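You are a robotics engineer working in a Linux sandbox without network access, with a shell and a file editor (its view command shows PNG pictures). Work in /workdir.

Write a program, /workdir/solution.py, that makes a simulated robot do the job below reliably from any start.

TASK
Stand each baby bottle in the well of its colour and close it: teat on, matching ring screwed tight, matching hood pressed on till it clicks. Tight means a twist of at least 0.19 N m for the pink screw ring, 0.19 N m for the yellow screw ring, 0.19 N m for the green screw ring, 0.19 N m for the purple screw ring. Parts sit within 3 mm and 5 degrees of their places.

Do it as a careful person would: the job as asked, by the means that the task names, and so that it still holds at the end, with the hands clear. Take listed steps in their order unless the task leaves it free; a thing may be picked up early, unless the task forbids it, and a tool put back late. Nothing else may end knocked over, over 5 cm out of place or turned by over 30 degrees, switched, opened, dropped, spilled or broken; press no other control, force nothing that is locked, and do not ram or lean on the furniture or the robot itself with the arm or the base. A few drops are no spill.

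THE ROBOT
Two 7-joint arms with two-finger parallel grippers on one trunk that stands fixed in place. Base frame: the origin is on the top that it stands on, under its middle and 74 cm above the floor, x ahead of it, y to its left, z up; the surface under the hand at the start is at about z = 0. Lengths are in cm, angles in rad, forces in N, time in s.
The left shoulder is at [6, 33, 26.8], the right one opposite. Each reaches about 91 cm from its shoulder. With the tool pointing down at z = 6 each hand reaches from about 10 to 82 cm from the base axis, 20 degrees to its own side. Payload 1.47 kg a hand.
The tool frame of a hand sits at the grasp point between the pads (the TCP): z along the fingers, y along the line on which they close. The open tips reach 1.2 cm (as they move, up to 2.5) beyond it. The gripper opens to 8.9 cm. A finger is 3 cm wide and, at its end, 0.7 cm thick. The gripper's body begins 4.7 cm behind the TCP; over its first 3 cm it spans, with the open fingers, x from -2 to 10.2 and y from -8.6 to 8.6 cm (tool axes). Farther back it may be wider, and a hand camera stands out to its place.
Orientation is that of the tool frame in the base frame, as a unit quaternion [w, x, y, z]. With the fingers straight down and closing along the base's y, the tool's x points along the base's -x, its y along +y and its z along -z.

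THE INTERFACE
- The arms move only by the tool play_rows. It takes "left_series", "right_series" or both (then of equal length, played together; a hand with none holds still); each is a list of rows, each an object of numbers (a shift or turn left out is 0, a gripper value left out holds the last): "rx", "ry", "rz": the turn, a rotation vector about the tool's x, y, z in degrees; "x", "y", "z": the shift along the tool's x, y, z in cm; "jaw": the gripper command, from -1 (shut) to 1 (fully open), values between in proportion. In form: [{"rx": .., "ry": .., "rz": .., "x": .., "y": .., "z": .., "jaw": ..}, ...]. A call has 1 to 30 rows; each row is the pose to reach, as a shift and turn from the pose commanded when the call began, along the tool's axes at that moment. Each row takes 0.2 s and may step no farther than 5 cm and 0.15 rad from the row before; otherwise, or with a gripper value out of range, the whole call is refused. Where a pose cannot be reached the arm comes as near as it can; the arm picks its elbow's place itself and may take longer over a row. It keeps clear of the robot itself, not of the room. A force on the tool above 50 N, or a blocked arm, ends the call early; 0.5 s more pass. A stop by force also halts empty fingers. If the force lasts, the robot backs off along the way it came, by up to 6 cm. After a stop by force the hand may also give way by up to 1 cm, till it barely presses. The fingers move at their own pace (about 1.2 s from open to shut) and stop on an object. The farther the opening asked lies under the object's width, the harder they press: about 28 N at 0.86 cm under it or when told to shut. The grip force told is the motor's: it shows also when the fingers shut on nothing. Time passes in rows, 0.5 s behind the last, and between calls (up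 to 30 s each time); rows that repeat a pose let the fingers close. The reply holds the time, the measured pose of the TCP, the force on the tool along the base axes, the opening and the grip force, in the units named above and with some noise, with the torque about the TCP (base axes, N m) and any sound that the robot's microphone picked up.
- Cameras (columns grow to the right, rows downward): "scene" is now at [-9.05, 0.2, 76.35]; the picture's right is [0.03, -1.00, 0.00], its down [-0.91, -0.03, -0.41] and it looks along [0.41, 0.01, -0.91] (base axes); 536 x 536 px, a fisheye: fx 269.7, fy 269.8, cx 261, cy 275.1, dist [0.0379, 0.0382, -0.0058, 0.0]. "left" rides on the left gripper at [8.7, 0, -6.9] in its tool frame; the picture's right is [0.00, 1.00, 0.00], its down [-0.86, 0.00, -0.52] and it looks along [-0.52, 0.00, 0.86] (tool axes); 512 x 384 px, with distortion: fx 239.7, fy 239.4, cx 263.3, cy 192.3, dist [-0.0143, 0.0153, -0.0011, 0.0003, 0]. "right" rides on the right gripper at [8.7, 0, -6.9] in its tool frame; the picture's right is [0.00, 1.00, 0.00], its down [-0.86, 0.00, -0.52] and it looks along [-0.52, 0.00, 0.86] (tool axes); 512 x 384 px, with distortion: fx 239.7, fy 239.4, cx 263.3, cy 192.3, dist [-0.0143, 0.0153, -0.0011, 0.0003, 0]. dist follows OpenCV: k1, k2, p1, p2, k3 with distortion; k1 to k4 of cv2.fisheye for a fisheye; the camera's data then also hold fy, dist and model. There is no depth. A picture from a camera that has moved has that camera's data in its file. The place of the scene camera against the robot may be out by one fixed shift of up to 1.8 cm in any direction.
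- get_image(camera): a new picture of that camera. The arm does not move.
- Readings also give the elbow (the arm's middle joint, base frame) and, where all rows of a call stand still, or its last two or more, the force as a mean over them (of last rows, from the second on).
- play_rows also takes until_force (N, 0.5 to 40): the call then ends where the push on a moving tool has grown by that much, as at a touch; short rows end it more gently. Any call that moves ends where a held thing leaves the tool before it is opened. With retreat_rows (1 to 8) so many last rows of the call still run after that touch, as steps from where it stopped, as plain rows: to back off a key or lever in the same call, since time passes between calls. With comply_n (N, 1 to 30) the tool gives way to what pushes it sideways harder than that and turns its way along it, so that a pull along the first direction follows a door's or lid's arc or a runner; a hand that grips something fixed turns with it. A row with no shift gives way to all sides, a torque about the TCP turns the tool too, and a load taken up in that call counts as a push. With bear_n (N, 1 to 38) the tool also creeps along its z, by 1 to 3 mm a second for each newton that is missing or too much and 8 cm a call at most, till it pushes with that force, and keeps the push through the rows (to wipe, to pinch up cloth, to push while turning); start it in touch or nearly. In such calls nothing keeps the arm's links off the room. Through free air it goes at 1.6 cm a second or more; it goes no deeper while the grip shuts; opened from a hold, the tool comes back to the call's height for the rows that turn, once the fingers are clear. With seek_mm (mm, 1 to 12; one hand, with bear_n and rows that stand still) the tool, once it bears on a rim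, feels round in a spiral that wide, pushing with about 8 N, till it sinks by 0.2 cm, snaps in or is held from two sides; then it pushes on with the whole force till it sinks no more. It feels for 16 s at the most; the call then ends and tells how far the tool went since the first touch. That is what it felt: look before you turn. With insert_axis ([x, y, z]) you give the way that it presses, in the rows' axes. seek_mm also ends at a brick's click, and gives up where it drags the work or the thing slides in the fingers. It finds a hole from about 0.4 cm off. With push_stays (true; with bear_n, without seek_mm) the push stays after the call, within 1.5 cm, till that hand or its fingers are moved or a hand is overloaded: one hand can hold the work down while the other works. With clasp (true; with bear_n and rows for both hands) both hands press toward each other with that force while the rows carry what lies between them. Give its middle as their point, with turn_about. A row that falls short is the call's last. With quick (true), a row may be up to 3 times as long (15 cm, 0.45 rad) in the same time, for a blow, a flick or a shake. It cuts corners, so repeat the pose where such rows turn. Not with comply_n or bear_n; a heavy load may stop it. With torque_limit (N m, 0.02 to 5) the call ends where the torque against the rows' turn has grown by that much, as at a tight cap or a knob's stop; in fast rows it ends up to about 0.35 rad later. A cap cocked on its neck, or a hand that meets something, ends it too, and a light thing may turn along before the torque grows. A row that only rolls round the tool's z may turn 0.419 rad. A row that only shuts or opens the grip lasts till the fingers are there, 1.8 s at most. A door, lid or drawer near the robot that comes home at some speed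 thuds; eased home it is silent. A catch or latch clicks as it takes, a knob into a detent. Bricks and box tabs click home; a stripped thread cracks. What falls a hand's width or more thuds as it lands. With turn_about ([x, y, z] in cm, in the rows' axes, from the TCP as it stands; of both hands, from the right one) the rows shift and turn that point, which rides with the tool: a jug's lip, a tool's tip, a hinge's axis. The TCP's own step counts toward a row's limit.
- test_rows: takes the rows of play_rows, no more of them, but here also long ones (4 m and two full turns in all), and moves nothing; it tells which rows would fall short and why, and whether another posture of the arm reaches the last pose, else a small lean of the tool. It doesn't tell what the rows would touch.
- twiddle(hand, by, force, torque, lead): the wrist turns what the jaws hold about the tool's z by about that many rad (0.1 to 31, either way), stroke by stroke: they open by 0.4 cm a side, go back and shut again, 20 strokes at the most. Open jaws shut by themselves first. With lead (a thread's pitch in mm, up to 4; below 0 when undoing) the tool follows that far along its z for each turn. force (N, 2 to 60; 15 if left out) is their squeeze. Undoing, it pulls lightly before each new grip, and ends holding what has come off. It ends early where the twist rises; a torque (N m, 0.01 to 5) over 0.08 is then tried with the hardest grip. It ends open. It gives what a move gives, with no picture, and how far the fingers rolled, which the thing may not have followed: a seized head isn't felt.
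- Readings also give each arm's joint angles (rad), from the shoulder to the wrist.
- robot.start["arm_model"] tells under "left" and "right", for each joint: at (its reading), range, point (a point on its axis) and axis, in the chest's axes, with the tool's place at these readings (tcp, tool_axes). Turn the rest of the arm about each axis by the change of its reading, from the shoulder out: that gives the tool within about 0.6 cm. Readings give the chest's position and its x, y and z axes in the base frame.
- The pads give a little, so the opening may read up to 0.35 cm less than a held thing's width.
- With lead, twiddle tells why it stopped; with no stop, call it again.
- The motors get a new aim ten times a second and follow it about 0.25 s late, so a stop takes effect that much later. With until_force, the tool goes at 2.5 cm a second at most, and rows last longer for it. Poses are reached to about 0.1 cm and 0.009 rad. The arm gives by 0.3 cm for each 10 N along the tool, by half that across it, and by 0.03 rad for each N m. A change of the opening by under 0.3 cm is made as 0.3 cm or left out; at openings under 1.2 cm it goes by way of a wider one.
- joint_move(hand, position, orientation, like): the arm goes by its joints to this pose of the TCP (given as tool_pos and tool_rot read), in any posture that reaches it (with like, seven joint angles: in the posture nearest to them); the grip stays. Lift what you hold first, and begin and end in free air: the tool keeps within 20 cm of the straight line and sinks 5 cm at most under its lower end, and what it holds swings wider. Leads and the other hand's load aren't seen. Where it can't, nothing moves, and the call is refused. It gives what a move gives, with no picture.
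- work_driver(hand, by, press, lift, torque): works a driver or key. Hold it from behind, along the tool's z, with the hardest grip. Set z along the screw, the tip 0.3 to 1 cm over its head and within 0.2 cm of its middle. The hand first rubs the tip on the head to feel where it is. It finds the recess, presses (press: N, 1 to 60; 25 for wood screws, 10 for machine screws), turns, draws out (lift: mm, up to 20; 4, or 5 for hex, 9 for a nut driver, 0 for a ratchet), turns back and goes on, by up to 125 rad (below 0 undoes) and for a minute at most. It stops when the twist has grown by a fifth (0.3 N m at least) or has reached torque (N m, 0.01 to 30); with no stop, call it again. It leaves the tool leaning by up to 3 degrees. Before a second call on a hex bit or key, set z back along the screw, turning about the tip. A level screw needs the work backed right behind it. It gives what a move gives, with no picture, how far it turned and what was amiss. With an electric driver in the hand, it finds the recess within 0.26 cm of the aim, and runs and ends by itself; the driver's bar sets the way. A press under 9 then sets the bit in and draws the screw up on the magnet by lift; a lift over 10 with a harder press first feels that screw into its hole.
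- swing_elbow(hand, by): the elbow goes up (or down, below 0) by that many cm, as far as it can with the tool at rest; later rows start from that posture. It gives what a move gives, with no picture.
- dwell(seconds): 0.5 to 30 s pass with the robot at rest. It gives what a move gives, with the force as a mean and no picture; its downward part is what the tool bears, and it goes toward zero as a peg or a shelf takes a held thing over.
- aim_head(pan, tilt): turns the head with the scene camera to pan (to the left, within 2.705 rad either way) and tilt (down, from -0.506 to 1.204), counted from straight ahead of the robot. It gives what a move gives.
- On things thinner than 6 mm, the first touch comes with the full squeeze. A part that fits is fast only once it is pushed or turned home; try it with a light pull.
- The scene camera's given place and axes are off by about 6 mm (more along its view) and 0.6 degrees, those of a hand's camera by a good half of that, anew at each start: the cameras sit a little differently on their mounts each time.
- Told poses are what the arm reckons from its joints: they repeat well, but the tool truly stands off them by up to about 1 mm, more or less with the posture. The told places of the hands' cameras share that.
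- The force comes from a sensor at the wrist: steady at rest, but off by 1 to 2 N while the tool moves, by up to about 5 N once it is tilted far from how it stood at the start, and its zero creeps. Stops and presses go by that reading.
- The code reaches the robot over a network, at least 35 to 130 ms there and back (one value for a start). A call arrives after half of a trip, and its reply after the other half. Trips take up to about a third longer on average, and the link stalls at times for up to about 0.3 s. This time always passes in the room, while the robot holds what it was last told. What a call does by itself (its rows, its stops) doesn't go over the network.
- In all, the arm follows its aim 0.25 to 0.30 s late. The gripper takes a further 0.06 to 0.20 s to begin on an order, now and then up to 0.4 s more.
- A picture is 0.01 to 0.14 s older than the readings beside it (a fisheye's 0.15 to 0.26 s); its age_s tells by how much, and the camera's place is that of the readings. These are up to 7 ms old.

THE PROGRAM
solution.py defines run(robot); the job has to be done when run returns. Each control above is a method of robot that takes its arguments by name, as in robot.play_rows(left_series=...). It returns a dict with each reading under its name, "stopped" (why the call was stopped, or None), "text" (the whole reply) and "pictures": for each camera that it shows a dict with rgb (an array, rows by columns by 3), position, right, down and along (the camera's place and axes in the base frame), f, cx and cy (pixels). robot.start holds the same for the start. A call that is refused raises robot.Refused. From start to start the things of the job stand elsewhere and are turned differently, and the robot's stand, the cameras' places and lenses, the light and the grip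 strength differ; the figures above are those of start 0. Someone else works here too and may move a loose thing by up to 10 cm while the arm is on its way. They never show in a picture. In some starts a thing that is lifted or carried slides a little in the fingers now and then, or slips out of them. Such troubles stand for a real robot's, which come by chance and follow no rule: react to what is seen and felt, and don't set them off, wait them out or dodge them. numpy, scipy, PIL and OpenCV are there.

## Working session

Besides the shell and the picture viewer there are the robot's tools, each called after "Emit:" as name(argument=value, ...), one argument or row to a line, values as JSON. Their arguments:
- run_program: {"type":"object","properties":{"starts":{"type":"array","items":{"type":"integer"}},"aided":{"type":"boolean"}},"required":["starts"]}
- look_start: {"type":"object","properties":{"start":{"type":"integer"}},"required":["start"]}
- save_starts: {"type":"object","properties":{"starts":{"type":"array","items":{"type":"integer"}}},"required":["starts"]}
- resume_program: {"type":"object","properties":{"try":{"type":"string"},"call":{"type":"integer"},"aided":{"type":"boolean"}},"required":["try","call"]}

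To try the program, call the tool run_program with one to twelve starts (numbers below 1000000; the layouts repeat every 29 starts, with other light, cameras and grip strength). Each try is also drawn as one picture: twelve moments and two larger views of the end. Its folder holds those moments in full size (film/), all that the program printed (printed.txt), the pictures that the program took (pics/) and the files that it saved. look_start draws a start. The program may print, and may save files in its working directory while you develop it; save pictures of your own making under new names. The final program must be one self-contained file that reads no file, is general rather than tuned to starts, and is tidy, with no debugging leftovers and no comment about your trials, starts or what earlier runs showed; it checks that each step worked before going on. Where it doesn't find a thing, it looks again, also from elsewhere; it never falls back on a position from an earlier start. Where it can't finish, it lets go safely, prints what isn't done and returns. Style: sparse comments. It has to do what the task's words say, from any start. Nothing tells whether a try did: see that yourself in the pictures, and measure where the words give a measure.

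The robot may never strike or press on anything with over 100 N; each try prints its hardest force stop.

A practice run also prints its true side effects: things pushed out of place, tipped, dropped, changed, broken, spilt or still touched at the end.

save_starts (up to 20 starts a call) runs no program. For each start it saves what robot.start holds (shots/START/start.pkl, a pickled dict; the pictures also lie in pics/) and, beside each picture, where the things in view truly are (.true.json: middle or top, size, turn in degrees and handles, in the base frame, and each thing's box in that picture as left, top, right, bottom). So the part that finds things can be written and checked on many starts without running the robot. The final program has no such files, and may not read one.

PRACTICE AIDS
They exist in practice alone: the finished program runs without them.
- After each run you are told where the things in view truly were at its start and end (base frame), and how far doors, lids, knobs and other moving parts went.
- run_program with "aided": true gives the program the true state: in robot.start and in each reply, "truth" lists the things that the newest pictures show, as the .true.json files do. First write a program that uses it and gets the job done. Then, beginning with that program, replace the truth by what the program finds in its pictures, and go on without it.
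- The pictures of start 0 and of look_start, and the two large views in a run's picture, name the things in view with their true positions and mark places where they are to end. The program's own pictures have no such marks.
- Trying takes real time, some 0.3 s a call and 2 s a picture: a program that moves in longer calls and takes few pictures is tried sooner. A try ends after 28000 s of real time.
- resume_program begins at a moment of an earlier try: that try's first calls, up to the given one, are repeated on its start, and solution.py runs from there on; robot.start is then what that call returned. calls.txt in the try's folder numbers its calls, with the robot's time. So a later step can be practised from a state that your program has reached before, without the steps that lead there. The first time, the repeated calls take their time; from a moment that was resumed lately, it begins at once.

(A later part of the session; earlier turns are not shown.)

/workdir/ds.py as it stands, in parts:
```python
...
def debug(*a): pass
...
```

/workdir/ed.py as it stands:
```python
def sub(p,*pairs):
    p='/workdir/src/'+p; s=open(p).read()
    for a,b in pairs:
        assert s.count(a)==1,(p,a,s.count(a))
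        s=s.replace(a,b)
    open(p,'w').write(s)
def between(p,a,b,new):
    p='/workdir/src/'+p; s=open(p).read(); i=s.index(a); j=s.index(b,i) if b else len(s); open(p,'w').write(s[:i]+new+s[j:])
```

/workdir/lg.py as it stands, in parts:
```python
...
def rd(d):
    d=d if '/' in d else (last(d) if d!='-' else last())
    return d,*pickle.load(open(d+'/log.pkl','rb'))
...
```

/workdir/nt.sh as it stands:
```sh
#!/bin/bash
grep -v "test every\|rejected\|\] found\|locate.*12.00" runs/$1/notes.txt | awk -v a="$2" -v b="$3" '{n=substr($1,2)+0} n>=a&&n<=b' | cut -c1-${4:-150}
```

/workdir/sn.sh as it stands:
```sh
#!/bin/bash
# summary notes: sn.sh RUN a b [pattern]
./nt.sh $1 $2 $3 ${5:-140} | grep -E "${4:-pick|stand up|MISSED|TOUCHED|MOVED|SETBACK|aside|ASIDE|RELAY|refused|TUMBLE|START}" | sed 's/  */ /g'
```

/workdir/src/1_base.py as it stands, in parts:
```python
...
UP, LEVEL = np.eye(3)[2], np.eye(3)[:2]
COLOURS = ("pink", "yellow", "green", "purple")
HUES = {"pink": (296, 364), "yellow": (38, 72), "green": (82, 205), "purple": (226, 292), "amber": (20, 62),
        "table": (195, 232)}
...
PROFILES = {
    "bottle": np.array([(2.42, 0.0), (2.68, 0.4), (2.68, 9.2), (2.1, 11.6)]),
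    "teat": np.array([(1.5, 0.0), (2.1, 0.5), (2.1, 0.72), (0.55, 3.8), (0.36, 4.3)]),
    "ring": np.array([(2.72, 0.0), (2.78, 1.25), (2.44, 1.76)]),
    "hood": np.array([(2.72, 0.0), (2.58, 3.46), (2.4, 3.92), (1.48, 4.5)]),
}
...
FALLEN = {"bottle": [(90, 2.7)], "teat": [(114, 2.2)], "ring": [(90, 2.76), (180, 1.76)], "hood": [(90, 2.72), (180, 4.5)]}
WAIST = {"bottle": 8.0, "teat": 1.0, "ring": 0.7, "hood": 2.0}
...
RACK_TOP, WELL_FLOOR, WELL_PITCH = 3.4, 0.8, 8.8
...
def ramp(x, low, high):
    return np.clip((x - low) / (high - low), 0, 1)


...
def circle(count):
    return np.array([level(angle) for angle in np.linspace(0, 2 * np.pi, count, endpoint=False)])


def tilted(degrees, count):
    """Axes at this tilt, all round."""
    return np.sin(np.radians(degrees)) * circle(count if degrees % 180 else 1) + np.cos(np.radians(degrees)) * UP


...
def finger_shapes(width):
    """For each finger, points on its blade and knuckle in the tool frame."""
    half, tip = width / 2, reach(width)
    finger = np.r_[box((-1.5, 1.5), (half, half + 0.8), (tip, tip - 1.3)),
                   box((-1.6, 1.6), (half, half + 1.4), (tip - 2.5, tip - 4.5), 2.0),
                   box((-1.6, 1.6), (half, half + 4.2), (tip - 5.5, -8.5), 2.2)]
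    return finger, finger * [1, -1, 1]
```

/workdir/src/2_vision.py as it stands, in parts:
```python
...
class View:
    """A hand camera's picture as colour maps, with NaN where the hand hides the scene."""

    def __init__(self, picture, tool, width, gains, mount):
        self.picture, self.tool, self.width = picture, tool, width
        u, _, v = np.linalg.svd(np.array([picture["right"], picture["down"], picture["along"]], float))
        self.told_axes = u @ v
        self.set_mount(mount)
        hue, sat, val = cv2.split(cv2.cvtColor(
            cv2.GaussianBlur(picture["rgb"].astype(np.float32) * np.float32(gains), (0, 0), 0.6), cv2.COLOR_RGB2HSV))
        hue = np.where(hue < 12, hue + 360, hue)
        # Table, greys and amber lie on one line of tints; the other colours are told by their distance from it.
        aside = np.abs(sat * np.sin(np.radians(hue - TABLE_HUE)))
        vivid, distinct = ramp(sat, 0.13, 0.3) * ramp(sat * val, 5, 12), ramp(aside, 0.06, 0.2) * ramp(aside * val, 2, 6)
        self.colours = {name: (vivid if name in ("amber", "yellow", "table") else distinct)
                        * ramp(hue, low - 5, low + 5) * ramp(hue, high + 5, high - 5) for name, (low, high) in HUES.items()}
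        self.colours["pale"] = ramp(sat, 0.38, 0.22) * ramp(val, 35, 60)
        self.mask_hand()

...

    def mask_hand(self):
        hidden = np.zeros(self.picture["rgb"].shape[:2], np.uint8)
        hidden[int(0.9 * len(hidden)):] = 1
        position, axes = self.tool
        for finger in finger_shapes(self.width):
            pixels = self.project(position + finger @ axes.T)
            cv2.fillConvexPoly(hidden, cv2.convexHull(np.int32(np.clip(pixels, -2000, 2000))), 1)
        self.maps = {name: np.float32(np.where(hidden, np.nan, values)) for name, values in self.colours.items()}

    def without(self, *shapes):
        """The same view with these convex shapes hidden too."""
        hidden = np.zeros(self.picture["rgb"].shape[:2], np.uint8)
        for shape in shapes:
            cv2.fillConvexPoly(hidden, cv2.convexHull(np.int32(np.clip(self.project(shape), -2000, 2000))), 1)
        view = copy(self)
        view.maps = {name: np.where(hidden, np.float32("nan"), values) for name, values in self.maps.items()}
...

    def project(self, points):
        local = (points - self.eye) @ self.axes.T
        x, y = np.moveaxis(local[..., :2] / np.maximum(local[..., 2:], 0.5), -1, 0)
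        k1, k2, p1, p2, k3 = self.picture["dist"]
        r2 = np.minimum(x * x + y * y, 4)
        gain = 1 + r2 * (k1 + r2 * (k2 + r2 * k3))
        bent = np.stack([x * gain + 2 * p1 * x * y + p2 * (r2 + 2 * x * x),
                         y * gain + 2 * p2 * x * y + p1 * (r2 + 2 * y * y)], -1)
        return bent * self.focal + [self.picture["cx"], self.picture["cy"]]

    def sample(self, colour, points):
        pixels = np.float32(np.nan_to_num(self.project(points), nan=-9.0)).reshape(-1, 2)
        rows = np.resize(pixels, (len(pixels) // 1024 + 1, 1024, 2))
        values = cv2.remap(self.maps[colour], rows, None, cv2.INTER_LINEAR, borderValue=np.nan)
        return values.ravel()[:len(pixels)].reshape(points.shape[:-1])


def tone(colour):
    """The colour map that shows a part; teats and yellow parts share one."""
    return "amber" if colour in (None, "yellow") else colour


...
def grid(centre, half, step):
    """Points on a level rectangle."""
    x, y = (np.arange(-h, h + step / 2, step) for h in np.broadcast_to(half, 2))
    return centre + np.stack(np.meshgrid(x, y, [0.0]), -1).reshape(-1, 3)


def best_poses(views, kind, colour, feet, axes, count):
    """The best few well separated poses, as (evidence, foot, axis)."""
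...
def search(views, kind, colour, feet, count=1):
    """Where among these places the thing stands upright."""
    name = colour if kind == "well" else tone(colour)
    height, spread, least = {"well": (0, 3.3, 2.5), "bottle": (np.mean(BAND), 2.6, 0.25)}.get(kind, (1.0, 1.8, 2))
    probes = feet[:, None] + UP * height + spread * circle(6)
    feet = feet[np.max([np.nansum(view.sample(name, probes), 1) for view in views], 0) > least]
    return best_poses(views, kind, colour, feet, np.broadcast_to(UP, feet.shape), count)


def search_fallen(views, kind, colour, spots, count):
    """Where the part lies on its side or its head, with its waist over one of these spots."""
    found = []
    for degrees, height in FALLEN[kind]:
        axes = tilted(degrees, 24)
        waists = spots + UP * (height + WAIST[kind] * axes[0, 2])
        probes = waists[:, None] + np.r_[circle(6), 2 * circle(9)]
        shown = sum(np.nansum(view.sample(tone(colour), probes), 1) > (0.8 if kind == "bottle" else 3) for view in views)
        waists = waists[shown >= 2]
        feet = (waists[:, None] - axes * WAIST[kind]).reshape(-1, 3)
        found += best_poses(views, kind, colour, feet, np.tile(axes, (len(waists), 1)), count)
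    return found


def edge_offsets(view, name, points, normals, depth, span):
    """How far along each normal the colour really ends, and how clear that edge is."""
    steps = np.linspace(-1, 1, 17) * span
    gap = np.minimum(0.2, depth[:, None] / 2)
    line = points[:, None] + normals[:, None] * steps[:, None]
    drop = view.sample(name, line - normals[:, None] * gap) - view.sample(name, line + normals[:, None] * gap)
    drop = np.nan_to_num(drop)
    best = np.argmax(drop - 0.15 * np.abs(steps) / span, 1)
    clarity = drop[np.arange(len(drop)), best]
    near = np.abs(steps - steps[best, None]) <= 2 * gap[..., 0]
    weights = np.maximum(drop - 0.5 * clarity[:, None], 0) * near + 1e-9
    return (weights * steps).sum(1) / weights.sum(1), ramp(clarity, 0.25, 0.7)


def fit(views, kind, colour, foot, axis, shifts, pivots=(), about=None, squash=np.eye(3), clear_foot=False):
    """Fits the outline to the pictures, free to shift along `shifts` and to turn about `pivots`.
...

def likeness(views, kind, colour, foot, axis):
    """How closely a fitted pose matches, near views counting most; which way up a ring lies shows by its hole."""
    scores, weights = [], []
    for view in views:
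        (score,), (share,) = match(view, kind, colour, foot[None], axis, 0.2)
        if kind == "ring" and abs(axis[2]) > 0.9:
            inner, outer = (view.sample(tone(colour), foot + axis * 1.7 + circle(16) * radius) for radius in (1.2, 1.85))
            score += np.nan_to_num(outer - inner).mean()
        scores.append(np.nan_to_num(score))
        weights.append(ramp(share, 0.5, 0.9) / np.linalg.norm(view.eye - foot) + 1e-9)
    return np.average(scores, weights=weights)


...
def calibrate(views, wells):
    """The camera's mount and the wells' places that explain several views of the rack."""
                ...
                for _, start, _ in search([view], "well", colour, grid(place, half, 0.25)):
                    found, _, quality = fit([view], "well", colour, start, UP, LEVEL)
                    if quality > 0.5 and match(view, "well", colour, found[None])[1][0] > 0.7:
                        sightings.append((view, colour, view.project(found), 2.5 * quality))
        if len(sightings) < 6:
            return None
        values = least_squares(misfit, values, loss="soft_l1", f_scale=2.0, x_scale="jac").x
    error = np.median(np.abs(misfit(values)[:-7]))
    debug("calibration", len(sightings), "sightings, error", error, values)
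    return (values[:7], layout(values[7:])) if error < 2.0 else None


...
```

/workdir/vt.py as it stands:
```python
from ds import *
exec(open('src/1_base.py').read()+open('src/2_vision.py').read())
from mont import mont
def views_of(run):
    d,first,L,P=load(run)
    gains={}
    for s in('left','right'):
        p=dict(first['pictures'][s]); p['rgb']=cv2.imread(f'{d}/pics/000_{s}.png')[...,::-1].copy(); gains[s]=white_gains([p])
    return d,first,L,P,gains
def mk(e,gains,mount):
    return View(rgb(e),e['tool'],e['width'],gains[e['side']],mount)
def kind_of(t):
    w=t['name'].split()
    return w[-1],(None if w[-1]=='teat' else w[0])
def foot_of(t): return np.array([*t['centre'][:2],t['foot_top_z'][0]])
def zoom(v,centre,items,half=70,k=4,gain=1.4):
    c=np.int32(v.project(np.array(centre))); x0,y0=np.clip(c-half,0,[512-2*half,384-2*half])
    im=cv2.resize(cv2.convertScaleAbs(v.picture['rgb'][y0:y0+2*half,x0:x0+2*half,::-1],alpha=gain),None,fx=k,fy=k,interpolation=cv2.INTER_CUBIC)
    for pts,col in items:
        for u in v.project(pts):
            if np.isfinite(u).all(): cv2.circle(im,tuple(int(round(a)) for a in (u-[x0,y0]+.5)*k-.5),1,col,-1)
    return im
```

```bash
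cd /workdir; ./sn.sh 036_start0 0 2000 "DROP|FELT|SETBACK|hood touch|hood press" | tail -30; echo; ./sn.sh 036_start19 0 2000 "DROP|FELT|SETBACK|hood touch|hood press" | tail -30; echo;  ./sn.sh 036_start14 0 2000 "DROP|FELT|SETBACK|refused|pick bottle|stand up|pick .* bottle" 170| head -30
```

```text
[798] FELT purple ring 4.97
[809] FELT purple ring 4.97
[811] SETBACK no ring was found 
[865] FELT purple ring 5.04
[877] FELT purple ring 4.97
[879] SETBACK no ring was found 
[933] FELT purple ring 5.04
[946] FELT purple ring 4.97
[948] SETBACK no ring was found 
[1001] hood touch [25.13 -4.5 19.82] [ 0.5 -0.3 1.1] False
[1003] hood press [25. -4.51 19.71] [0.6 0. 4.2] False 0.00
[1013] hood touch [25.12 -4.53 18. ] [ 0.7 -0.3 1.9] False
[1015] hood press [25.16 -5.38 19.86] [-0.5 0.5 14.6] False 0.00
[1025] hood touch [24.86 -4.38 16.97] [ 0.5 -0.3 -0.1] False
[1027] hood press [24.81 -4.47 16.04] [-2.2 1.8 20.9] False 5.43
[1029] SETBACK the hood does not click 
[1081] hood touch [25.13 -4.52 19.84] [-0.6 0.8 -1.2] False
[1083] hood press [25.15 -4.4 19.77] [-1. 0.5 1.4] False 0.00
[1092] hood touch [25.04 -4.61 18.07] [-1.3 0.5 -0.9] False
[1094] hood press [25.32 -3.91 19.47] [-3.3 -0.6 8. ] False 1.92
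[1104] hood touch [24.86 -4.59 16.99] [-1. 0.4 -2.2] False
[1106] hood press [24.91 -4.57 16.2 ] [-3.9 -2.9 21.1] False 5.43
[1108] SETBACK the hood does not click 
[1160] hood touch [25.07 -4.37 19.8 ] [0.9 0.1 1.7] False
[1162] hood press [24.97 -4.41 19.69] [0.8 0.1 4.1] False 0.00
[1172] hood touch [25.09 -4.36 18.02] [0.6 0.1 1.5] False
[1174] hood press [25.05 -5.05 19.5 ] [-0.8 0.6 8.3] False 1.87
[1184] hood touch [24.83 -4.25 16.99] [ 0.7 -0.2 0.5] False
[1186] hood press [24.81 -4.41 16.12] [-2.4 1.5 22.4] False 5.43
[1188] SETBACK the hood does not click 

[786] SETBACK the right hand fell short 
[996] SETBACK there is no way to take the yellow hood to its place 
[1085] hood touch [25.49 -5.25 19.98] [-0.2 -0.9 1.1] False
[1087] hood press [25.57 -5.12 19.96] [ 0.2 -1. 3.3] False 0.00
[1096] hood touch [25.53 -5.14 17.27] [ 0.5 -0.5 1.2] False
[1098] hood press [25.75 -4.89 17.21] [ 0.8 -1.1 3.9] False 5.88
[1107] hood touch [25.42 -5.22 17.32] [-0.1 -0.8 0.5] False
[1109] hood press [25.67 -5.08 16.71] [ 3.2 -1.3 25.6] False 5.76
[1111] SETBACK the hood does not click 
[1200] hood touch [25.43 -5.25 19.94] [-0.1 -0.9 1.3] False
[1202] hood press [25.66 -4.96 19.82] [-0.4 -1.3 3.9] False 0.00
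[1211] hood touch [25.53 -5.35 17.56] [ 0.6 -0.7 1.1] False
[1213] hood press [26.03 -4.77 18.04] [ 0.7 -1.4 4.2] False 5.04
[1223] hood touch [25.41 -5.27 17.01] [-0.8 -0.5 -0.1] False
[1225] hood press [25.78 -5.49 16.34] [ 1.4 1.3 21. ] False 5.56
[1227] SETBACK the hood does not click 
[1252] hood touch [25.46 -5.31 19.91] [-0.2 -1.2 1. ] False
[1254] hood press [25.68 -4.98 19.79] [-0.2 -1.9 5.4] False 0.00
[1264] hood touch [25.47 -5.24 17.77] [ 0.5 -1. 1.8] False
[1266] hood press [26.08 -4.67 18.36] [ 0.8 -1.3 4.8] False 4.60
[1277] hood touch [25.37 -5.33 16.96] [-1.1 -0.5 -0.3] False
[1279] hood press [25.73 -5.51 16.49] [ 1.2 1.2 22.7] False 5.56
[1281] SETBACK the hood does not click 
[1303] hood touch [25.45 -5.33 19.95] [-0.1 -0.9 1. ] False
[1305] hood press [25.61 -5.07 19.81] [-0.4 -1.1 4.1] False 0.00
[1314] hood touch [25.54 -5.29 17.61] [ 0.9 -0.8 1.5] False
[1316] hood press [26.08 -4.73 18.15] [ 1.1 -0.8 3.8] False 4.84
[1326] hood touch [25.44 -5.34 16.98] [-1. -0.3 -0.4] False
[1328] hood press [25.77 -5.57 16.49] [ 1.5 1.1 22.5] False 5.56
[1330] SETBACK the hood does not click 

[48] pick pink bottle [0. 0. 1.] left lean 0.00 fold 0 cost 0.52
[67] pick yellow bottle [0. 0. 1.] left lean 16.00 fold 0 cost 3.24
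[88] pick green bottle [0. 0. 1.] left lean 0.00 fold 0 cost 0.00
[98] DROP green bottle [19.84 -5.5 5.97]
[100] SETBACK the green bottle did not get there: None 
[119] pick green bottle [-0.99 0.11 0. ] right lean 2.00 fold 0 cost 5.32
[132] stand up green bottle lean 60.00 of 91.95 cost 5.29 10.35 [ 49.51 -47.56 8.52]
[154] pick green bottle [ 0.74 -0.67 0. ] right lean 2.00 fold 0 cost 7.12
[165] refused it found no way there; nothing moved
[169] stand up green bottle lean 60.00 of 92.29 cost 5.34 10.47 [ 53.28 -45.99 8.44]
[191] pick green bottle [0.99 0.13 0. ] right lean -5.00 fold 0 cost 1.97
[204] stand up green bottle lean 60.00 of 85.06 cost 5.34 7.95 [ 53.22 -46. 8.54]
[242] pick green bottle [1. 0.02 0. ] right lean 16.00 fold 1 cost 5.65
[252] refused it found no way there; nothing moved
[253] refused it found no way there; nothing moved
[254] refused it found no way there; nothing moved
[255] refused it found no way there; nothing moved
[256] refused it found no way there; nothing moved
[257] refused it found no way there; nothing moved
[258] refused it found no way there; nothing moved
[259] refused it found no way there; nothing moved
[260] refused it found no way there; nothing moved
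[261] refused it found no way there; nothing moved
[262] refused it found no way there; nothing moved
[263] refused it found no way there; nothing moved
[264] refused it found no way there; nothing moved
[265] refused it found no way there; nothing moved
[266] refused it found no way there; nothing moved
[267] refused it found no way there; nothing moved
[268] refused it found no way there; nothing moved
```

```bash
cd /workdir; python3 lg.py runs/036_start14 232 254 -j | cut -c1-230; ./sn.sh 036_start14 269 2000 "DROP|FELT|SETBACK|pick|stand up" 170| head -20; ./sn.sh 036_start0 0 1000 "DROP|FELT .* hood" ; ./sn.sh 036_start19 0 1080 "DROP|FELT|SETBACK"; tail -25 runs/036_start14/printed.txt | cut -c1-200
```

```text
232 img left
233 join l n0 t383 [ 9.35 80.9  44.01] yaw86 ln0 F[0.1, 0.4, -0.3] Tz0.01 w7.0/0.1 J[-1.4  0.1 -0.1  1.3  0.   1.7 -0. ]  
234 join r n0 t387 [19.61 -3.88 37.64] yaw65 ln31 F[0.5, 0.5, 0.1] Tz0.02 w7.15/0.1 J[ 1.1 -1.  -0.   2.6 -0.   1.   0. ]  
235 img right
236 join r n0 t390 [ 38.04 -30.28  37.59] yaw5 ln31 F[0.3, 0.3, 0.0] Tz-0.03 w7.15/0.0 J[ 0.1 -1.   0.   2.6 -0.   1.   0. ]  
237 img right
238 join r n0 t392 [ 24.4  -59.32  37.68] yaw-55 ln31 F[0.4, 0.3, -0.4] Tz-0.03 w7.15/0.0 J[-1.  -1.  -0.   2.6 -0.   1.  -0. ]  
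239 img right
      [239] ways (([1.   0.02 0.  ], 0.48), ([1.   0.02 0.  ], 0.48))
      [239] found green bottle [ 52.82 -35.15   2.7 ] [1.   0.02 0.  ] 1.83
      [239]   rejected green bottle [ 68.5 -35.    2.7] [-1.  0.  0.] 0.44
      [239] missing ()
240 join r n0 t402 [ 60.96 -35.02  34.01] yaw181 ln16 F[0.5, 0.4, -0.4] Tz-0.01 w7.15/0.0 J[ 2.8 -0.8 -2.2  0.7  2.4 -1.6  0.2]  
241 test every row is in reach
242 play r n4 t403 [ 60.77 -34.98  21.03] yaw181 ln16 F[0.5, 0.6, 0.0] Tz-0.02 w7.15/0.1 J[ 2.6 -0.7 -2.3  1.3  2.5 -1.1  0.3]  
      [242] pick green bottle [1.   0.02 0.  ] right lean 16.00 fold 1 cost 5.65
243 img right
      [243] reconsider green bottle 1.13 0.44
244 play r n1 t404 [ 60.77 -34.97  21.  ] yaw181 ln16 F[0.4, 0.4, 0.0] Tz-0.03 w7.15/0.1 J[ 2.6 -0.7 -2.3  1.3  2.5 -1.1  0.4]  
245 play r n24 t409 [ 60.96 -34.94   9.35] yaw181 ln16 F[0.4, 0.4, -0.2] Tz-0.02 w7.15/0.2 J[ 2.7 -0.8 -2.4  1.5  2.4 -0.8  0.5] {'until_force': 6} 
246 img right
      [246] reconsider green bottle 1.04 0.44
247 play r n12 t412 [ 60.88 -34.91   3.5 ] yaw181 ln16 F[0.4, 0.4, -0.1] Tz-0.02 w7.15/0.1 J[ 2.7 -0.8 -2.5  1.6  2.4 -0.7  0.5] {'until_force': 6} 
248 play r n2 t414 [ 60.86 -34.91   3.54] yaw181 ln16 F[0.3, 0.3, 0.6] Tz-0.02 w5.08/24.5 J[ 2.7 -0.8 -2.5  1.6  2.4 -0.7  0.5]  
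249 img right
      [249] in hand green bottle quality 0.85 shift [ 0.15 -0.04 -0.04] pivot 0.00 foot [ 52.67 -35.08   2.7 ]
      [249] RELAY green bottle
250 play r n6 t417 [ 60.82 -35.05  21.03] yaw181 ln16 F[0.3, 0.4, -0.5] Tz-0.03 w5.08/24.0 J[ 2.6 -0.7 -2.3  1.3  2.5 -1.1  0.3]  
251 play r n3 t418 [ 60.72 -35.19  34.07] yaw181 ln16 F[0.3, 0.3, -0.7] Tz-0.03 w5.08/24.4 J[ 2.8 -0.8 -2.2  0.7  2.4 -1.6  0.2]  
252 joint_move REFUSED it found no way there; nothing moved
      [252] refused it found no way there; nothing moved
253 joint_move REFUSED it found no way there; nothing moved
      [253] refused it found no way there; nothing moved
254 joint_move REFUSED it found no way there; nothing moved
      [254] refused it found no way there; nothing moved
[275] SETBACK the green bottle could not be stood up 
[338] pick green bottle [1. 0.03 0. ] right lean 16.00 fold 1 cost 5.65
[371] SETBACK the green bottle could not be stood up 
[418] pick purple bottle [0. 0. 1.] left lean 0.00 fold 0 cost 0.16
[438] pick teat [0. 0. 1.] left lean 0.00 fold 0 cost 0.03
[459] pick teat [0. 0. 1.] left lean 8.00 fold 0 cost 2.34
[480] pick teat [0. 0. 1.] right lean 22.00 fold 0 cost 3.42
[501] pick pink ring [0. 0. 1.] right lean 0.00 fold 0 cost 0.00
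[517] stand up pink ring lean 0.00 of -1.95 cost 0.01 0.52 [40.06 -8.21 2.46]
[538] pick pink ring [0. 0. 1.] left lean 0.00 fold 0 cost 0.20
[591] pick yellow ring [0. 0. 1.] right lean 0.00 fold 0 cost 0.40
[645] pick purple ring [0. 0. 1.] left lean 0.00 fold 0 cost 1.10
[656] DROP purple ring at seat [ 25.44 -13.43 16.92]
[658] SETBACK the purple ring did not get there: None 
[712] FELT purple ring 5.56
[723] FELT purple ring 5.56
[768] pick pink hood [0. 0. 1.] right lean 0.00 fold 0 cost 0.61
[778] DROP pink hood [35.11 13.05 16.67]
[780] SETBACK the pink hood did not get there: None 
[798] pick pink hood [0. 0. 1.] left lean 0.00 fold 0 cost 0.52
[98] DROP green bottle at seat [24.73 -4.75 4.43]
[260] DROP teat [ 19.89 -19.86 14.87]
[473] DROP purple ring [20.13 14.93 17.47]
[643] DROP green hood at seat [24.5 -4.6 17.04]
[706] FELT green hood 5.28
[123] DROP purple bottle [14.93 1.77 15.02]
[125] SETBACK the purple bottle did not get there: None 
[272] DROP teat [ 45.96 -55.53 14.82]
[274] SETBACK the teat did not get there: None 
[382] DROP pink ring [ 35.74 -20.96 17.6 ]
[384] SETBACK the pink ring did not get there: None 
[653] DROP pink hood at seat [24.89 2.99 17.03]
[655] SETBACK the pink hood did not get there: None 
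[708] FELT pink hood 5.33
[724] SETBACK the pink hood is not in its place 
[786] SETBACK the right hand fell short 
[996] SETBACK there is no way to take the yellow hood to its place 
Setback: the green bottle did not get there: None
Setback: the green bottle could not be stood up
Setback: the green bottle could not be stood up
Setback: the purple ring did not get there: None
Setback: the pink hood did not get there: None
Setback: the green bottle could not be stood up
Setback: the green bottle could not be stood up
Setback: the green bottle could not be stood up
pink: done
yellow: done
green: not done: bottle in its well, teat on, ring screwed tight, hood clicked on
purple: done
```

```bash
cd /workdir; python3 - <<'E'
import pickle,numpy as np
from lg import rd
for run,name in (('036_start0','hood'),('036_start19','hood'),('036_start17','ring')):
    try: d,first,L=rd('runs/'+run)
    except Exception as e: print(run,e); continue
    last={}
    for i,(n,a,r) in enumerate(L,1):
        for t in r.get('truth',[]):
            if name in t['name'] and t['centre'][2]>10 and t['tilt']>6 and n=='get_image':
                k=(tuple(np.round(t['centre'],1)),round(t['tilt']))
                if last.get(t['name'])!=k and i>(560 if name=='hood' else 0): print(run,i,t['name'],t['centre'],t['tilt'])
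                last[t['name']]=k
E
cat q1.py; ls runs/036_start0 | head; ls runs/036_start0/pics | wc -l
```

```text
036_start0 649 green bottle hood [23.3, -4.7, 14.7] 27
036_start0 704 green bottle hood [23.3, -4.7, 14.7] 28
036_start0 709 green bottle hood [23.3, -4.5, 14.7] 27
036_start0 726 green bottle hood [23.4, -4.6, 14.7] 26
036_start0 738 green bottle hood [23.2, -4.2, 14.7] 27
036_start0 749 green bottle hood [23.4, -4.3, 14.7] 28
036_start0 1011 green bottle hood [23.4, -4.4, 14.7] 27
036_start0 1023 green bottle hood [23.2, -4.2, 14.7] 26
036_start0 1033 green bottle hood [23.4, -4.2, 14.7] 28
036_start0 1091 green bottle hood [23.4, -4.1, 14.7] 26
036_start0 1102 green bottle hood [23.1, -4.7, 14.7] 28
036_start0 1112 green bottle hood [23.3, -4.6, 14.7] 27
036_start0 1170 green bottle hood [23.4, -4.6, 14.7] 27
036_start0 1182 green bottle hood [23.2, -4.0, 14.7] 26
036_start0 1192 green bottle hood [23.4, -4.2, 14.7] 28
036_start19 659 pink bottle hood [25.4, 1.6, 14.8] 28
036_start19 716 pink bottle hood [25.2, 1.6, 14.8] 26
036_start19 720 pink bottle hood [25.2, 1.6, 14.7] 28
036_start19 784 pink bottle hood [27.0, -5.4, 16.4] 103
036_start19 784 yellow bottle hood [25.5, -5.1, 21.1] 18
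036_start19 1077 yellow bottle hood [25.8, -5.5, 15.0] 13
036_start19 1095 yellow bottle hood [25.9, -5.5, 15.0] 15
036_start19 1106 yellow bottle hood [26.6, -5.0, 14.7] 27
036_start19 1115 yellow bottle hood [26.6, -5.4, 14.6] 28
036_start19 1210 yellow bottle hood [26.5, -5.1, 14.7] 27
036_start19 1222 yellow bottle hood [26.5, -4.9, 14.7] 27
036_start19 1231 yellow bottle hood [26.6, -5.3, 14.7] 28
036_start19 1262 yellow bottle hood [26.5, -5.1, 14.7] 27
036_start19 1275 yellow bottle hood [26.6, -5.0, 14.7] 27
036_start19 1285 yellow bottle hood [26.6, -5.2, 14.7] 28
036_start19 1313 yellow bottle hood [26.5, -5.0, 14.7] 27
036_start19 1325 yellow bottle hood [26.6, -5.0, 14.7] 26
036_start19 1334 yellow bottle hood [26.6, -5.2, 14.7] 28
036_start17 [Errno 2] No such file or directory: 'runs/036_start17/log.pkl'
from vt import *
import sys
ims=[]
for a in sys.argv[1:]:
    run,idx=a.split(':')
    d,first,L,P,g=views_of('runs/'+run)
    for i in map(int,idx.split(',')):
        im=rgb(P[i])['rgb'][...,::-1].copy(); cv2.putText(im,f'{run}:{i}',(4,14),0,0.5,(0,255,255),1); ims.append(im)
while len(ims)%3 and len(ims)>3: ims.append(ims[0]*0)
n=min(3,len(ims))
cv2.imwrite('v/q.png',np.vstack([np.hstack(ims[i:i+n]) for i in range(0,len(ims),n)]))
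calls.txt
film
film.png
live.txt
log.pkl
notes.txt
pics
printed.txt
solution.py
694
```

```bash
cd /workdir; cp -r src src_v5; cat ed.py vt.py t10.py; ./sn.sh 036_start1 0 2000 "DROP|FELT|SETBACK|check \(.*0\.[0-2].\)" | head -24;  for s in 0 4 12 13 16 17 18; do echo $s; grep -h "DROP.*at seat\|FELT" runs/036_start$s/live.txt | head -6 | cut -c1-90; done
```

```text
def sub(p,*pairs):
    p='/workdir/src/'+p; s=open(p).read()
    for a,b in pairs:
        assert s.count(a)==1,(p,a,s.count(a))
        s=s.replace(a,b)
    open(p,'w').write(s)
def between(p,a,b,new):
    p='/workdir/src/'+p; s=open(p).read(); i=s.index(a); j=s.index(b,i) if b else len(s); open(p,'w').write(s[:i]+new+s[j:])
from ds import *
exec(open('src/1_base.py').read()+open('src/2_vision.py').read())
from mont import mont
def views_of(run):
    d,first,L,P=load(run)
    gains={}
    for s in('left','right'):
        p=dict(first['pictures'][s]); p['rgb']=cv2.imread(f'{d}/pics/000_{s}.png')[...,::-1].copy(); gains[s]=white_gains([p])
    return d,first,L,P,gains
def mk(e,gains,mount):
    return View(rgb(e),e['tool'],e['width'],gains[e['side']],mount)
def kind_of(t):
    w=t['name'].split()
    return w[-1],(None if w[-1]=='teat' else w[0])
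def foot_of(t): return np.array([*t['centre'][:2],t['foot_top_z'][0]])
def zoom(v,centre,items,half=70,k=4,gain=1.4):
    c=np.int32(v.project(np.array(centre))); x0,y0=np.clip(c-half,0,[512-2*half,384-2*half])
    im=cv2.resize(cv2.convertScaleAbs(v.picture['rgb'][y0:y0+2*half,x0:x0+2*half,::-1],alpha=gain),None,fx=k,fy=k,interpolation=cv2.INTER_CUBIC)
    for pts,col in items:
        for u in v.project(pts):
            if np.isfinite(u).all(): cv2.circle(im,tuple(int(round(a)) for a in (u-[x0,y0]+.5)*k-.5),1,col,-1)
    return im
import time,pickle,numpy as np,solution as S
from solution import *
st=pickle.load(open('shots/0/start.pkl','rb'))
class R: start=st; Refused=KeyError
j=Job(R())
for kind,tilt,h in (("bottle",90,2.7),("teat",116,2.2),("ring",180,1.76),("hood",92,2.72),("hood",180,4.5)):
  for yaw in (0,):
    t=np.radians(tilt); p=Part(kind,None,np.array([38,5,h]),level(yaw)*np.sin(t)+UP*np.cos(t)); j.room.parts=[p]
    t0=time.time(); c=j.choices(p); seen=set()
    for cost,s in c:
        if s.lean in seen or len(seen)>2: continue
        seen.add(s.lean)
        w=set_downs(kind,(p.foot-s.place)@s.frame,p.axis@s.frame,p.headlong)
        puts=stances_round(s.arm,j.arms,Room(),np.array([38,5,0]),{w[0][1]:w[0][2]},7,HOVER)
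        print(kind,tilt,yaw,len(c),round(cost,1),s.arm.side,s.fold,round(np.degrees(s.lean)),s.place,'put',round(np.degrees(w[0][1])),round(w[0][0],1),len(puts),puts and (puts[0].place,puts[0].fold,round(puts[0].cost,1)),round(time.time()-t0,1))
[102] DROP green bottle at seat [24.68 5.61 4.38]
[104] SETBACK the green bottle did not get there: None 
[159] FELT green bottle 5.12
[170] FELT green bottle 4.65
[173] check ([25.11 5.67 0.8 ], [0.07 0.12 0.99], 0.15)
[177] check ([25.05 5.62 0.8 ], [-0.03 0.02 1. ], 0.04)
[177] SETBACK the green bottle is not in its place 
[230] FELT green bottle 4.99
[241] check ([25.03 5.78 0.8 ], [0.08 0.1 0.99], 0.19)
[245] check ([24.92 5.8 0.8 ], [-0.07 0.17 0.98], 0.15)
[245] SETBACK the green bottle is not in its place 
[388] DROP pink ring at seat [24.9 23.05 17.23]
[390] SETBACK the pink ring did not get there: None 
[444] FELT pink ring 5.52
[455] FELT pink ring 5.55
[610] DROP pink hood [41.01 10.29 17.55]
[612] SETBACK the pink hood did not get there: None 
[774] DROP teat [ 39.41 -15.06 14.81]
[776] SETBACK the teat did not get there: None 
0
[98] DROP green bottle at seat [24.73 -4.75  4.43]
[154] FELT green bottle 5.12
[165] FELT green bottle 5.12
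[529] FELT purple ring 4.99
[540] FELT purple ring 4.99
[643] DROP green hood at seat [24.5  -4.6  17.04]
4
[295] DROP green ring at seat [25.25 16.04 17.14]
[352] FELT green ring 5.40
[363] FELT green ring 5.35
12
13
[118] DROP purple bottle at seat [25.11 -2.84  4.54]
[174] FELT purple bottle 5.17
[184] FELT purple bottle 5.17
[523] DROP purple ring at seat [25.08 -3.32 17.09]
[769] FELT purple ring 5.44
[779] FELT purple ring 5.68
16
17
[179] FELT purple bottle 4.56
[244] FELT purple bottle 4.56
[441] DROP pink ring at seat [24.72  3.35 16.92]
18
```

```bash
cd /workdir; python3 - <<'E'
from ed import *
sub('2_vision.py',
('''    """A hand camera's picture as colour maps, with NaN where the hand hides the scene."""''',
 '''    """A hand camera's picture as colour maps; they read NaN where the scene is hidden."""'''),
('''        self.colours = {name: (vivid if name in ("amber", "yellow", "table") else distinct)
                        * ramp(hue, low - 5, low + 5) * ramp(hue, high + 5, high - 5) for name, (low, high) in HUES.items()}
        self.colours["pale"] = ramp(sat, 0.38, 0.22) * ramp(val, 35, 60)
''','''        maps = {name: (vivid if name in ("amber", "yellow", "table") else distinct)
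                * ramp(hue, low - 5, low + 5) * ramp(hue, high + 5, high - 5) for name, (low, high) in HUES.items()}
        maps["pale"] = ramp(sat, 0.38, 0.22) * ramp(val, 35, 60)
        self.maps = {name: np.uint8(255 * values + 0.5) for name, values in maps.items()}
'''))
between('2_vision.py','    def mask_hand(self):','    def project(self','''    def mask_hand(self):
        self.hidden = np.zeros(self.picture["rgb"].shape[:2], np.uint8)
        self.hidden[int(0.9 * len(self.hidden)):] = 255
        position, axes = self.tool
        self.hidden = self.without(*(position + finger @ axes.T for finger in finger_shapes(self.width))).hidden

    def without(self, *shapes):
        """The same view with these convex shapes hidden too."""
        view = copy(self)
        view.hidden = self.hidden.copy()
        for shape in shapes:
            cv2.fillConvexPoly(view.hidden, cv2.convexHull(np.int32(np.clip(self.project(shape), -2000, 2000))), 255)
        return view

''')
sub('2_vision.py',
('''        values = cv2.remap(self.maps[colour], rows, None, cv2.INTER_LINEAR, borderValue=np.nan)
        return values.ravel()[:len(pixels)].reshape(points.shape[:-1])
''','''        values, hidden = (cv2.remap(image, rows, None, cv2.INTER_LINEAR, borderValue=255)
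                          for image in (self.maps[colour], self.hidden))
        return np.where(hidden, np.nan, values / 255).ravel()[:len(pixels)].reshape(points.shape[:-1])

    def amount(self, colour, places, probes):
        """How much of the colour shows at the probes round each place."""
        return sum(np.nan_to_num(self.sample(colour, places + probe)) for probe in probes)
'''),
('''    probes = feet[:, None] + UP * height + spread * circle(6)
    feet = feet[np.max([np.nansum(view.sample(name, probes), 1) for view in views], 0) > least]
''','''    feet = feet[np.max([view.amount(name, feet, UP * height + spread * circle(6)) for view in views], 0) > least]
'''))
between('2_vision.py','def search_fallen','def edge_offsets','''def search_askew(views, kind, colour, waists, axes, count):
    """The best poses with the part's waist at one of these points and its axis one of these."""
    probes, least = np.r_[circle(6), 2 * circle(9)], 0.8 if kind == "bottle" else 3
    waists = waists[sum(view.amount(tone(colour), waists, probes) > least for view in views) >= 2]
    feet = (waists[:, None] - axes * WAIST[kind]).reshape(-1, 3)
    return best_poses(views, kind, colour, feet, np.tile(axes, (len(waists), 1)), count)


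def search_fallen(views, kind, colour, spots, count):
    """Where the part lies on its side or its head, with its waist over one of these spots."""
    found = []
    for degrees, height in FALLEN[kind]:
        axes = tilted(degrees, 24)
        found += search_askew(views, kind, colour, spots + UP * (height + WAIST[kind] * axes[0, 2]), axes, count)
    return found


''')
sub('2_vision.py',('def likeness(','''def search_perched(views, kind, colour, seats):
    """The foot and axis of a part that has come down on or near one of these seats, or None."""
    half, low, high, steepest = (6.0, -3.0, 3.0, 90) if kind == "bottle" else (2.4, -0.6, 4.2, 60)
    waists = np.concatenate([grid(seat + UP * (WAIST[kind] + rise), half, 0.6)
                             for seat in seats for rise in np.arange(low, high + 0.1, 0.6)])
    axes = np.concatenate([tilted(degrees, 6 + degrees // 8) for degrees in range(0, steepest + 1, 15)])
    for score, foot, axis in search_askew(views, kind, colour, waists, axes, 1):
        foot, axis, quality = fit_free(views, kind, colour, foot, axis)
        debug("perched", kind, colour, score / len(views), foot, axis, quality)
        if quality > 0.5:
            return foot, axis
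    return None


def likeness('''),
('''def search_perched''','''def fit_free(views, kind, colour, foot, axis):
    return fit(views, kind, colour, foot, axis, 0.5 * np.eye(3), 0.15 * np.eye(3), foot + axis * WAIST[kind], clear_foot=True)


def search_perched'''))
E
./mk.sh; cat ds.py | head -40; python3 lg.py runs/036_start0 150 170 "green" | grep img | cut -c1-200
```

```text
import numpy as np,cv2,json,glob,re,pickle,lg
np.set_printoptions(precision=2,suppress=True,linewidth=220)
def debug(*a): pass
def load(run):
    d,first,L=lg.rd(run)
    files=sorted((f for f in glob.glob(d+'/pics/*.png') if not f.split('/')[-1].startswith('000')),key=lambda f:int(f.split('/')[-1].split('_')[0]))
    last=first; out={}; k=0
    for i,(n,a,r) in enumerate(L,1):
        if n=='get_image':
            if k>=len(files): break
            side=a['camera']; p=dict(r['pictures'][side]); p['file']=files[k]; k+=1
            assert side in p['file'],(i,p['file'])
            e=dict(i=i,side=side,pic=p,truth=r.get('truth',[]))
            if side!='scene': e.update(tool=(np.array(last[side+'_tool_pos']),lg.Rq(last[side+'_tool_rot'])),width=last[side+'_grip_width'])
            out[i]=e
        elif 'left_tool_pos' in r: last=r
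    return d,first,L,out
def rgb(e):
    if 'rgb' not in e['pic']: e['pic']['rgb']=cv2.imread(e['pic']['file'])[...,::-1].copy()
    return e['pic']
151 img left [25.1, -4.3, 6.6]/0/-15 [34.3, 2.3, 0.9]/0/-90 [42.3, -48.3, 2.3]/0/76
163 img right [25.1, -4.3, 6.6]/0/-15 [34.3, 2.3, 0.9]/0/-90 [42.3, -48.3, 2.3]/0/76
168 img right [25.1, -4.4, 6.6]/0/-15 [34.3, 2.3, 0.9]/0/-90 [42.3, -48.3, 2.3]/0/76
```

```bash
cd /workdir; cat > t11.py <<'E'
from vt import *
import sys,time,re
def debug(*a): global DBG; DBG=a
def mounts(run):
    m={}; ls=[l for l in open(f'runs/{run}/live.txt') if 'calibration' in l]
    d,first,L,P,g=views_of('runs/'+run)
    for l in ls:
        i=int(l[1:l.index(']')]); m[P[i]['side']]=np.array(l[l.rindex('[')+1:l.rindex(']')].split(),float)
    return m,L,P,g
for run in sys.argv[1:]:
    m,L,P,g=mounts(run)
    felt=[(int(l[1:l.index(']')]),l.split()[2],l.split()[3]) for l in open(f'runs/{run}/live.txt') if 'FELT' in l]
    seen=set()
    for i,colour,kind in felt:
        near=[e for j,e in P.items() if i-6<j<i+14 and e['tool'][0][2]<30]
        if (colour,kind) in seen or len(near)<2: continue
        seen.add((colour,kind))
        far=[e for j,e in P.items() if j<i and e['tool'][0][2]>30][-6:]
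        # mounts printed with two decimals only: recalibrate against the truth of the wells
        vs=[mk(e,g,np.zeros(7)) for e in near[:2]]
        cal={}
        for side in ('left','right'):
            cv=[mk(e,g,np.zeros(7)) for j,e in P.items() if j<46 and e['side']==side and e['tool'][0][2]<31]
            wells={}
            for e in list(P.values())[:14]:
                for t in e['truth']:
                    if 'well' in t['name']: wells[t['name'].split()[0]]=np.r_[t['centre'][:2],RACK_TOP]
            if len(wells)<4:
                wells={}
                for c in COLOURS:
                    wells[c]=search(cv,'well',c,grid(np.array([25,0,RACK_TOP]),(8,35),0.5))[0][1]
            cal[side]=calibrate(cv,wells)
        vs=[mk(e,g,cal[e['side']][0]) for e in near[:2]]
        seat=np.r_[cal['left'][1][colour][:2],{'bottle':0.8,'teat':11.9,'ring':11.85,'hood':13}[kind]]
        t0=time.time(); DBG=None
        r=search_perched(vs,kind,None if kind=='teat' else colour,[seat])
        tr=[(t['centre'],t['tilt']) for t in near[0]['truth'] if kind in t['name'].split()[-1] and colour in t['name']]
        h=PROFILES[kind][-1,1]/2
        print(run,[e['i'] for e in near[:2]],colour,kind,'truth',tr,'\n   found',DBG and (round(DBG[3],2),DBG[4]+DBG[5]*h,round(np.degrees(np.arccos(DBG[5][2]))),round(DBG[6],2)),round(time.time()-t0,1))
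E
python3 t11.py 036_start0 036_start1 036_start4 036_start13 036_start14 036_start19 2>&1 | cut -c1-200
```

```text
036_start0 [151, 163] green bottle truth [([25.1, -4.3, 6.6], 0)] 
   found None 8.5
036_start0 [526, 537] purple ring truth [([-75.2, 43.7, -71.2], 90)] 
   found None 0.0
036_start0 [704, 709] green hood truth [([23.3, -4.7, 14.7], 28)] 
   found None 1.1
036_start1 [156, 167] green bottle truth [([25.5, 4.0, 7.4], 24)] 
   found None 6.0
036_start1 [441, 452] pink ring truth [([25.0, 23.2, 12.7], 0)] 
   found None 0.3
036_start4 [349, 360] green ring truth [([25.2, 15.9, 13.2], 21)] 
   found None 0.6
036_start13 [171, 182] purple bottle truth [([25.0, -3.1, 6.6], 0)] 
   found None 5.5
036_start13 [766, 777] purple ring truth [([24.9, -3.4, 13.2], 17)] 
   found None 0.7
036_start14 [709, 720] purple ring truth [([25.1, -13.2, 12.7], 0)] 
   found None 0.4
036_start19 [705, 716] pink hood truth [([25.4, 1.6, 14.8], 28)] 
   found None 0.5
```

```bash
cd /workdir; sed -i 's/^def debug(\*a): global DBG; DBG=a/def debug(*a): global DBG; DBG=a\nimport vt; vt.debug=debug/' t11.py; python3 t11.py 036_start0 036_start1 036_start4 036_start13 036_start14 036_start19 2>&1 | cut -c1-200; python3 q1.py 036_start0:704,709 036_start1:156,167 036_start4:349 036_start13:766
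```

```text
036_start0 [151, 163] green bottle truth [([25.1, -4.3, 6.6], 0)] 
   found (np.float64(0.25), array([25.13, -4.44,  7.54]), 2, np.float64(0.73)) 5.7
036_start0 [526, 537] purple ring truth [([-75.2, 43.7, -71.2], 90)] 
   found None 0.0
036_start0 [704, 709] green hood truth [([23.3, -4.7, 14.7], 28)] 
   found (np.float64(0.36), array([24.68, -4.5 , 15.47]), 12, np.float64(0.45)) 0.8
036_start1 [156, 167] green bottle truth [([25.5, 4.0, 7.4], 24)] 
   found (np.float64(0.1), array([25.22,  3.9 ,  7.72]), 22, np.float64(0.63)) 5.0
036_start1 [441, 452] pink ring truth [([25.0, 23.2, 12.7], 0)] 
   found (np.float64(0.4), array([25.01, 23.3 , 12.61]), 4, np.float64(0.87)) 0.3
036_start4 [349, 360] green ring truth [([25.2, 15.9, 13.2], 21)] 
   found (np.float64(0.52), array([25.15, 15.87, 13.16]), 14, np.float64(0.98)) 0.5
036_start13 [171, 182] purple bottle truth [([25.0, -3.1, 6.6], 0)] 
   found (np.float64(0.16), array([24.94, -3.13,  7.28]), 2, np.float64(0.79)) 5.7
036_start13 [766, 777] purple ring truth [([24.9, -3.4, 13.2], 17)] 
   found (np.float64(0.41), array([24.82, -3.44, 13.12]), 13, np.float64(0.89)) 0.7
036_start14 [709, 720] purple ring truth [([25.1, -13.2, 12.7], 0)] 
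   found (np.float64(0.48), array([ 25.13, -13.07,  12.72]), 3, np.float64(0.93)) 0.4
036_start19 [705, 716] pink hood truth [([25.4, 1.6, 14.8], 28)] 
   found (np.float64(0.38), array([25.01,  2.  , 14.05]), 68, np.float64(0.54)) 0.5
```

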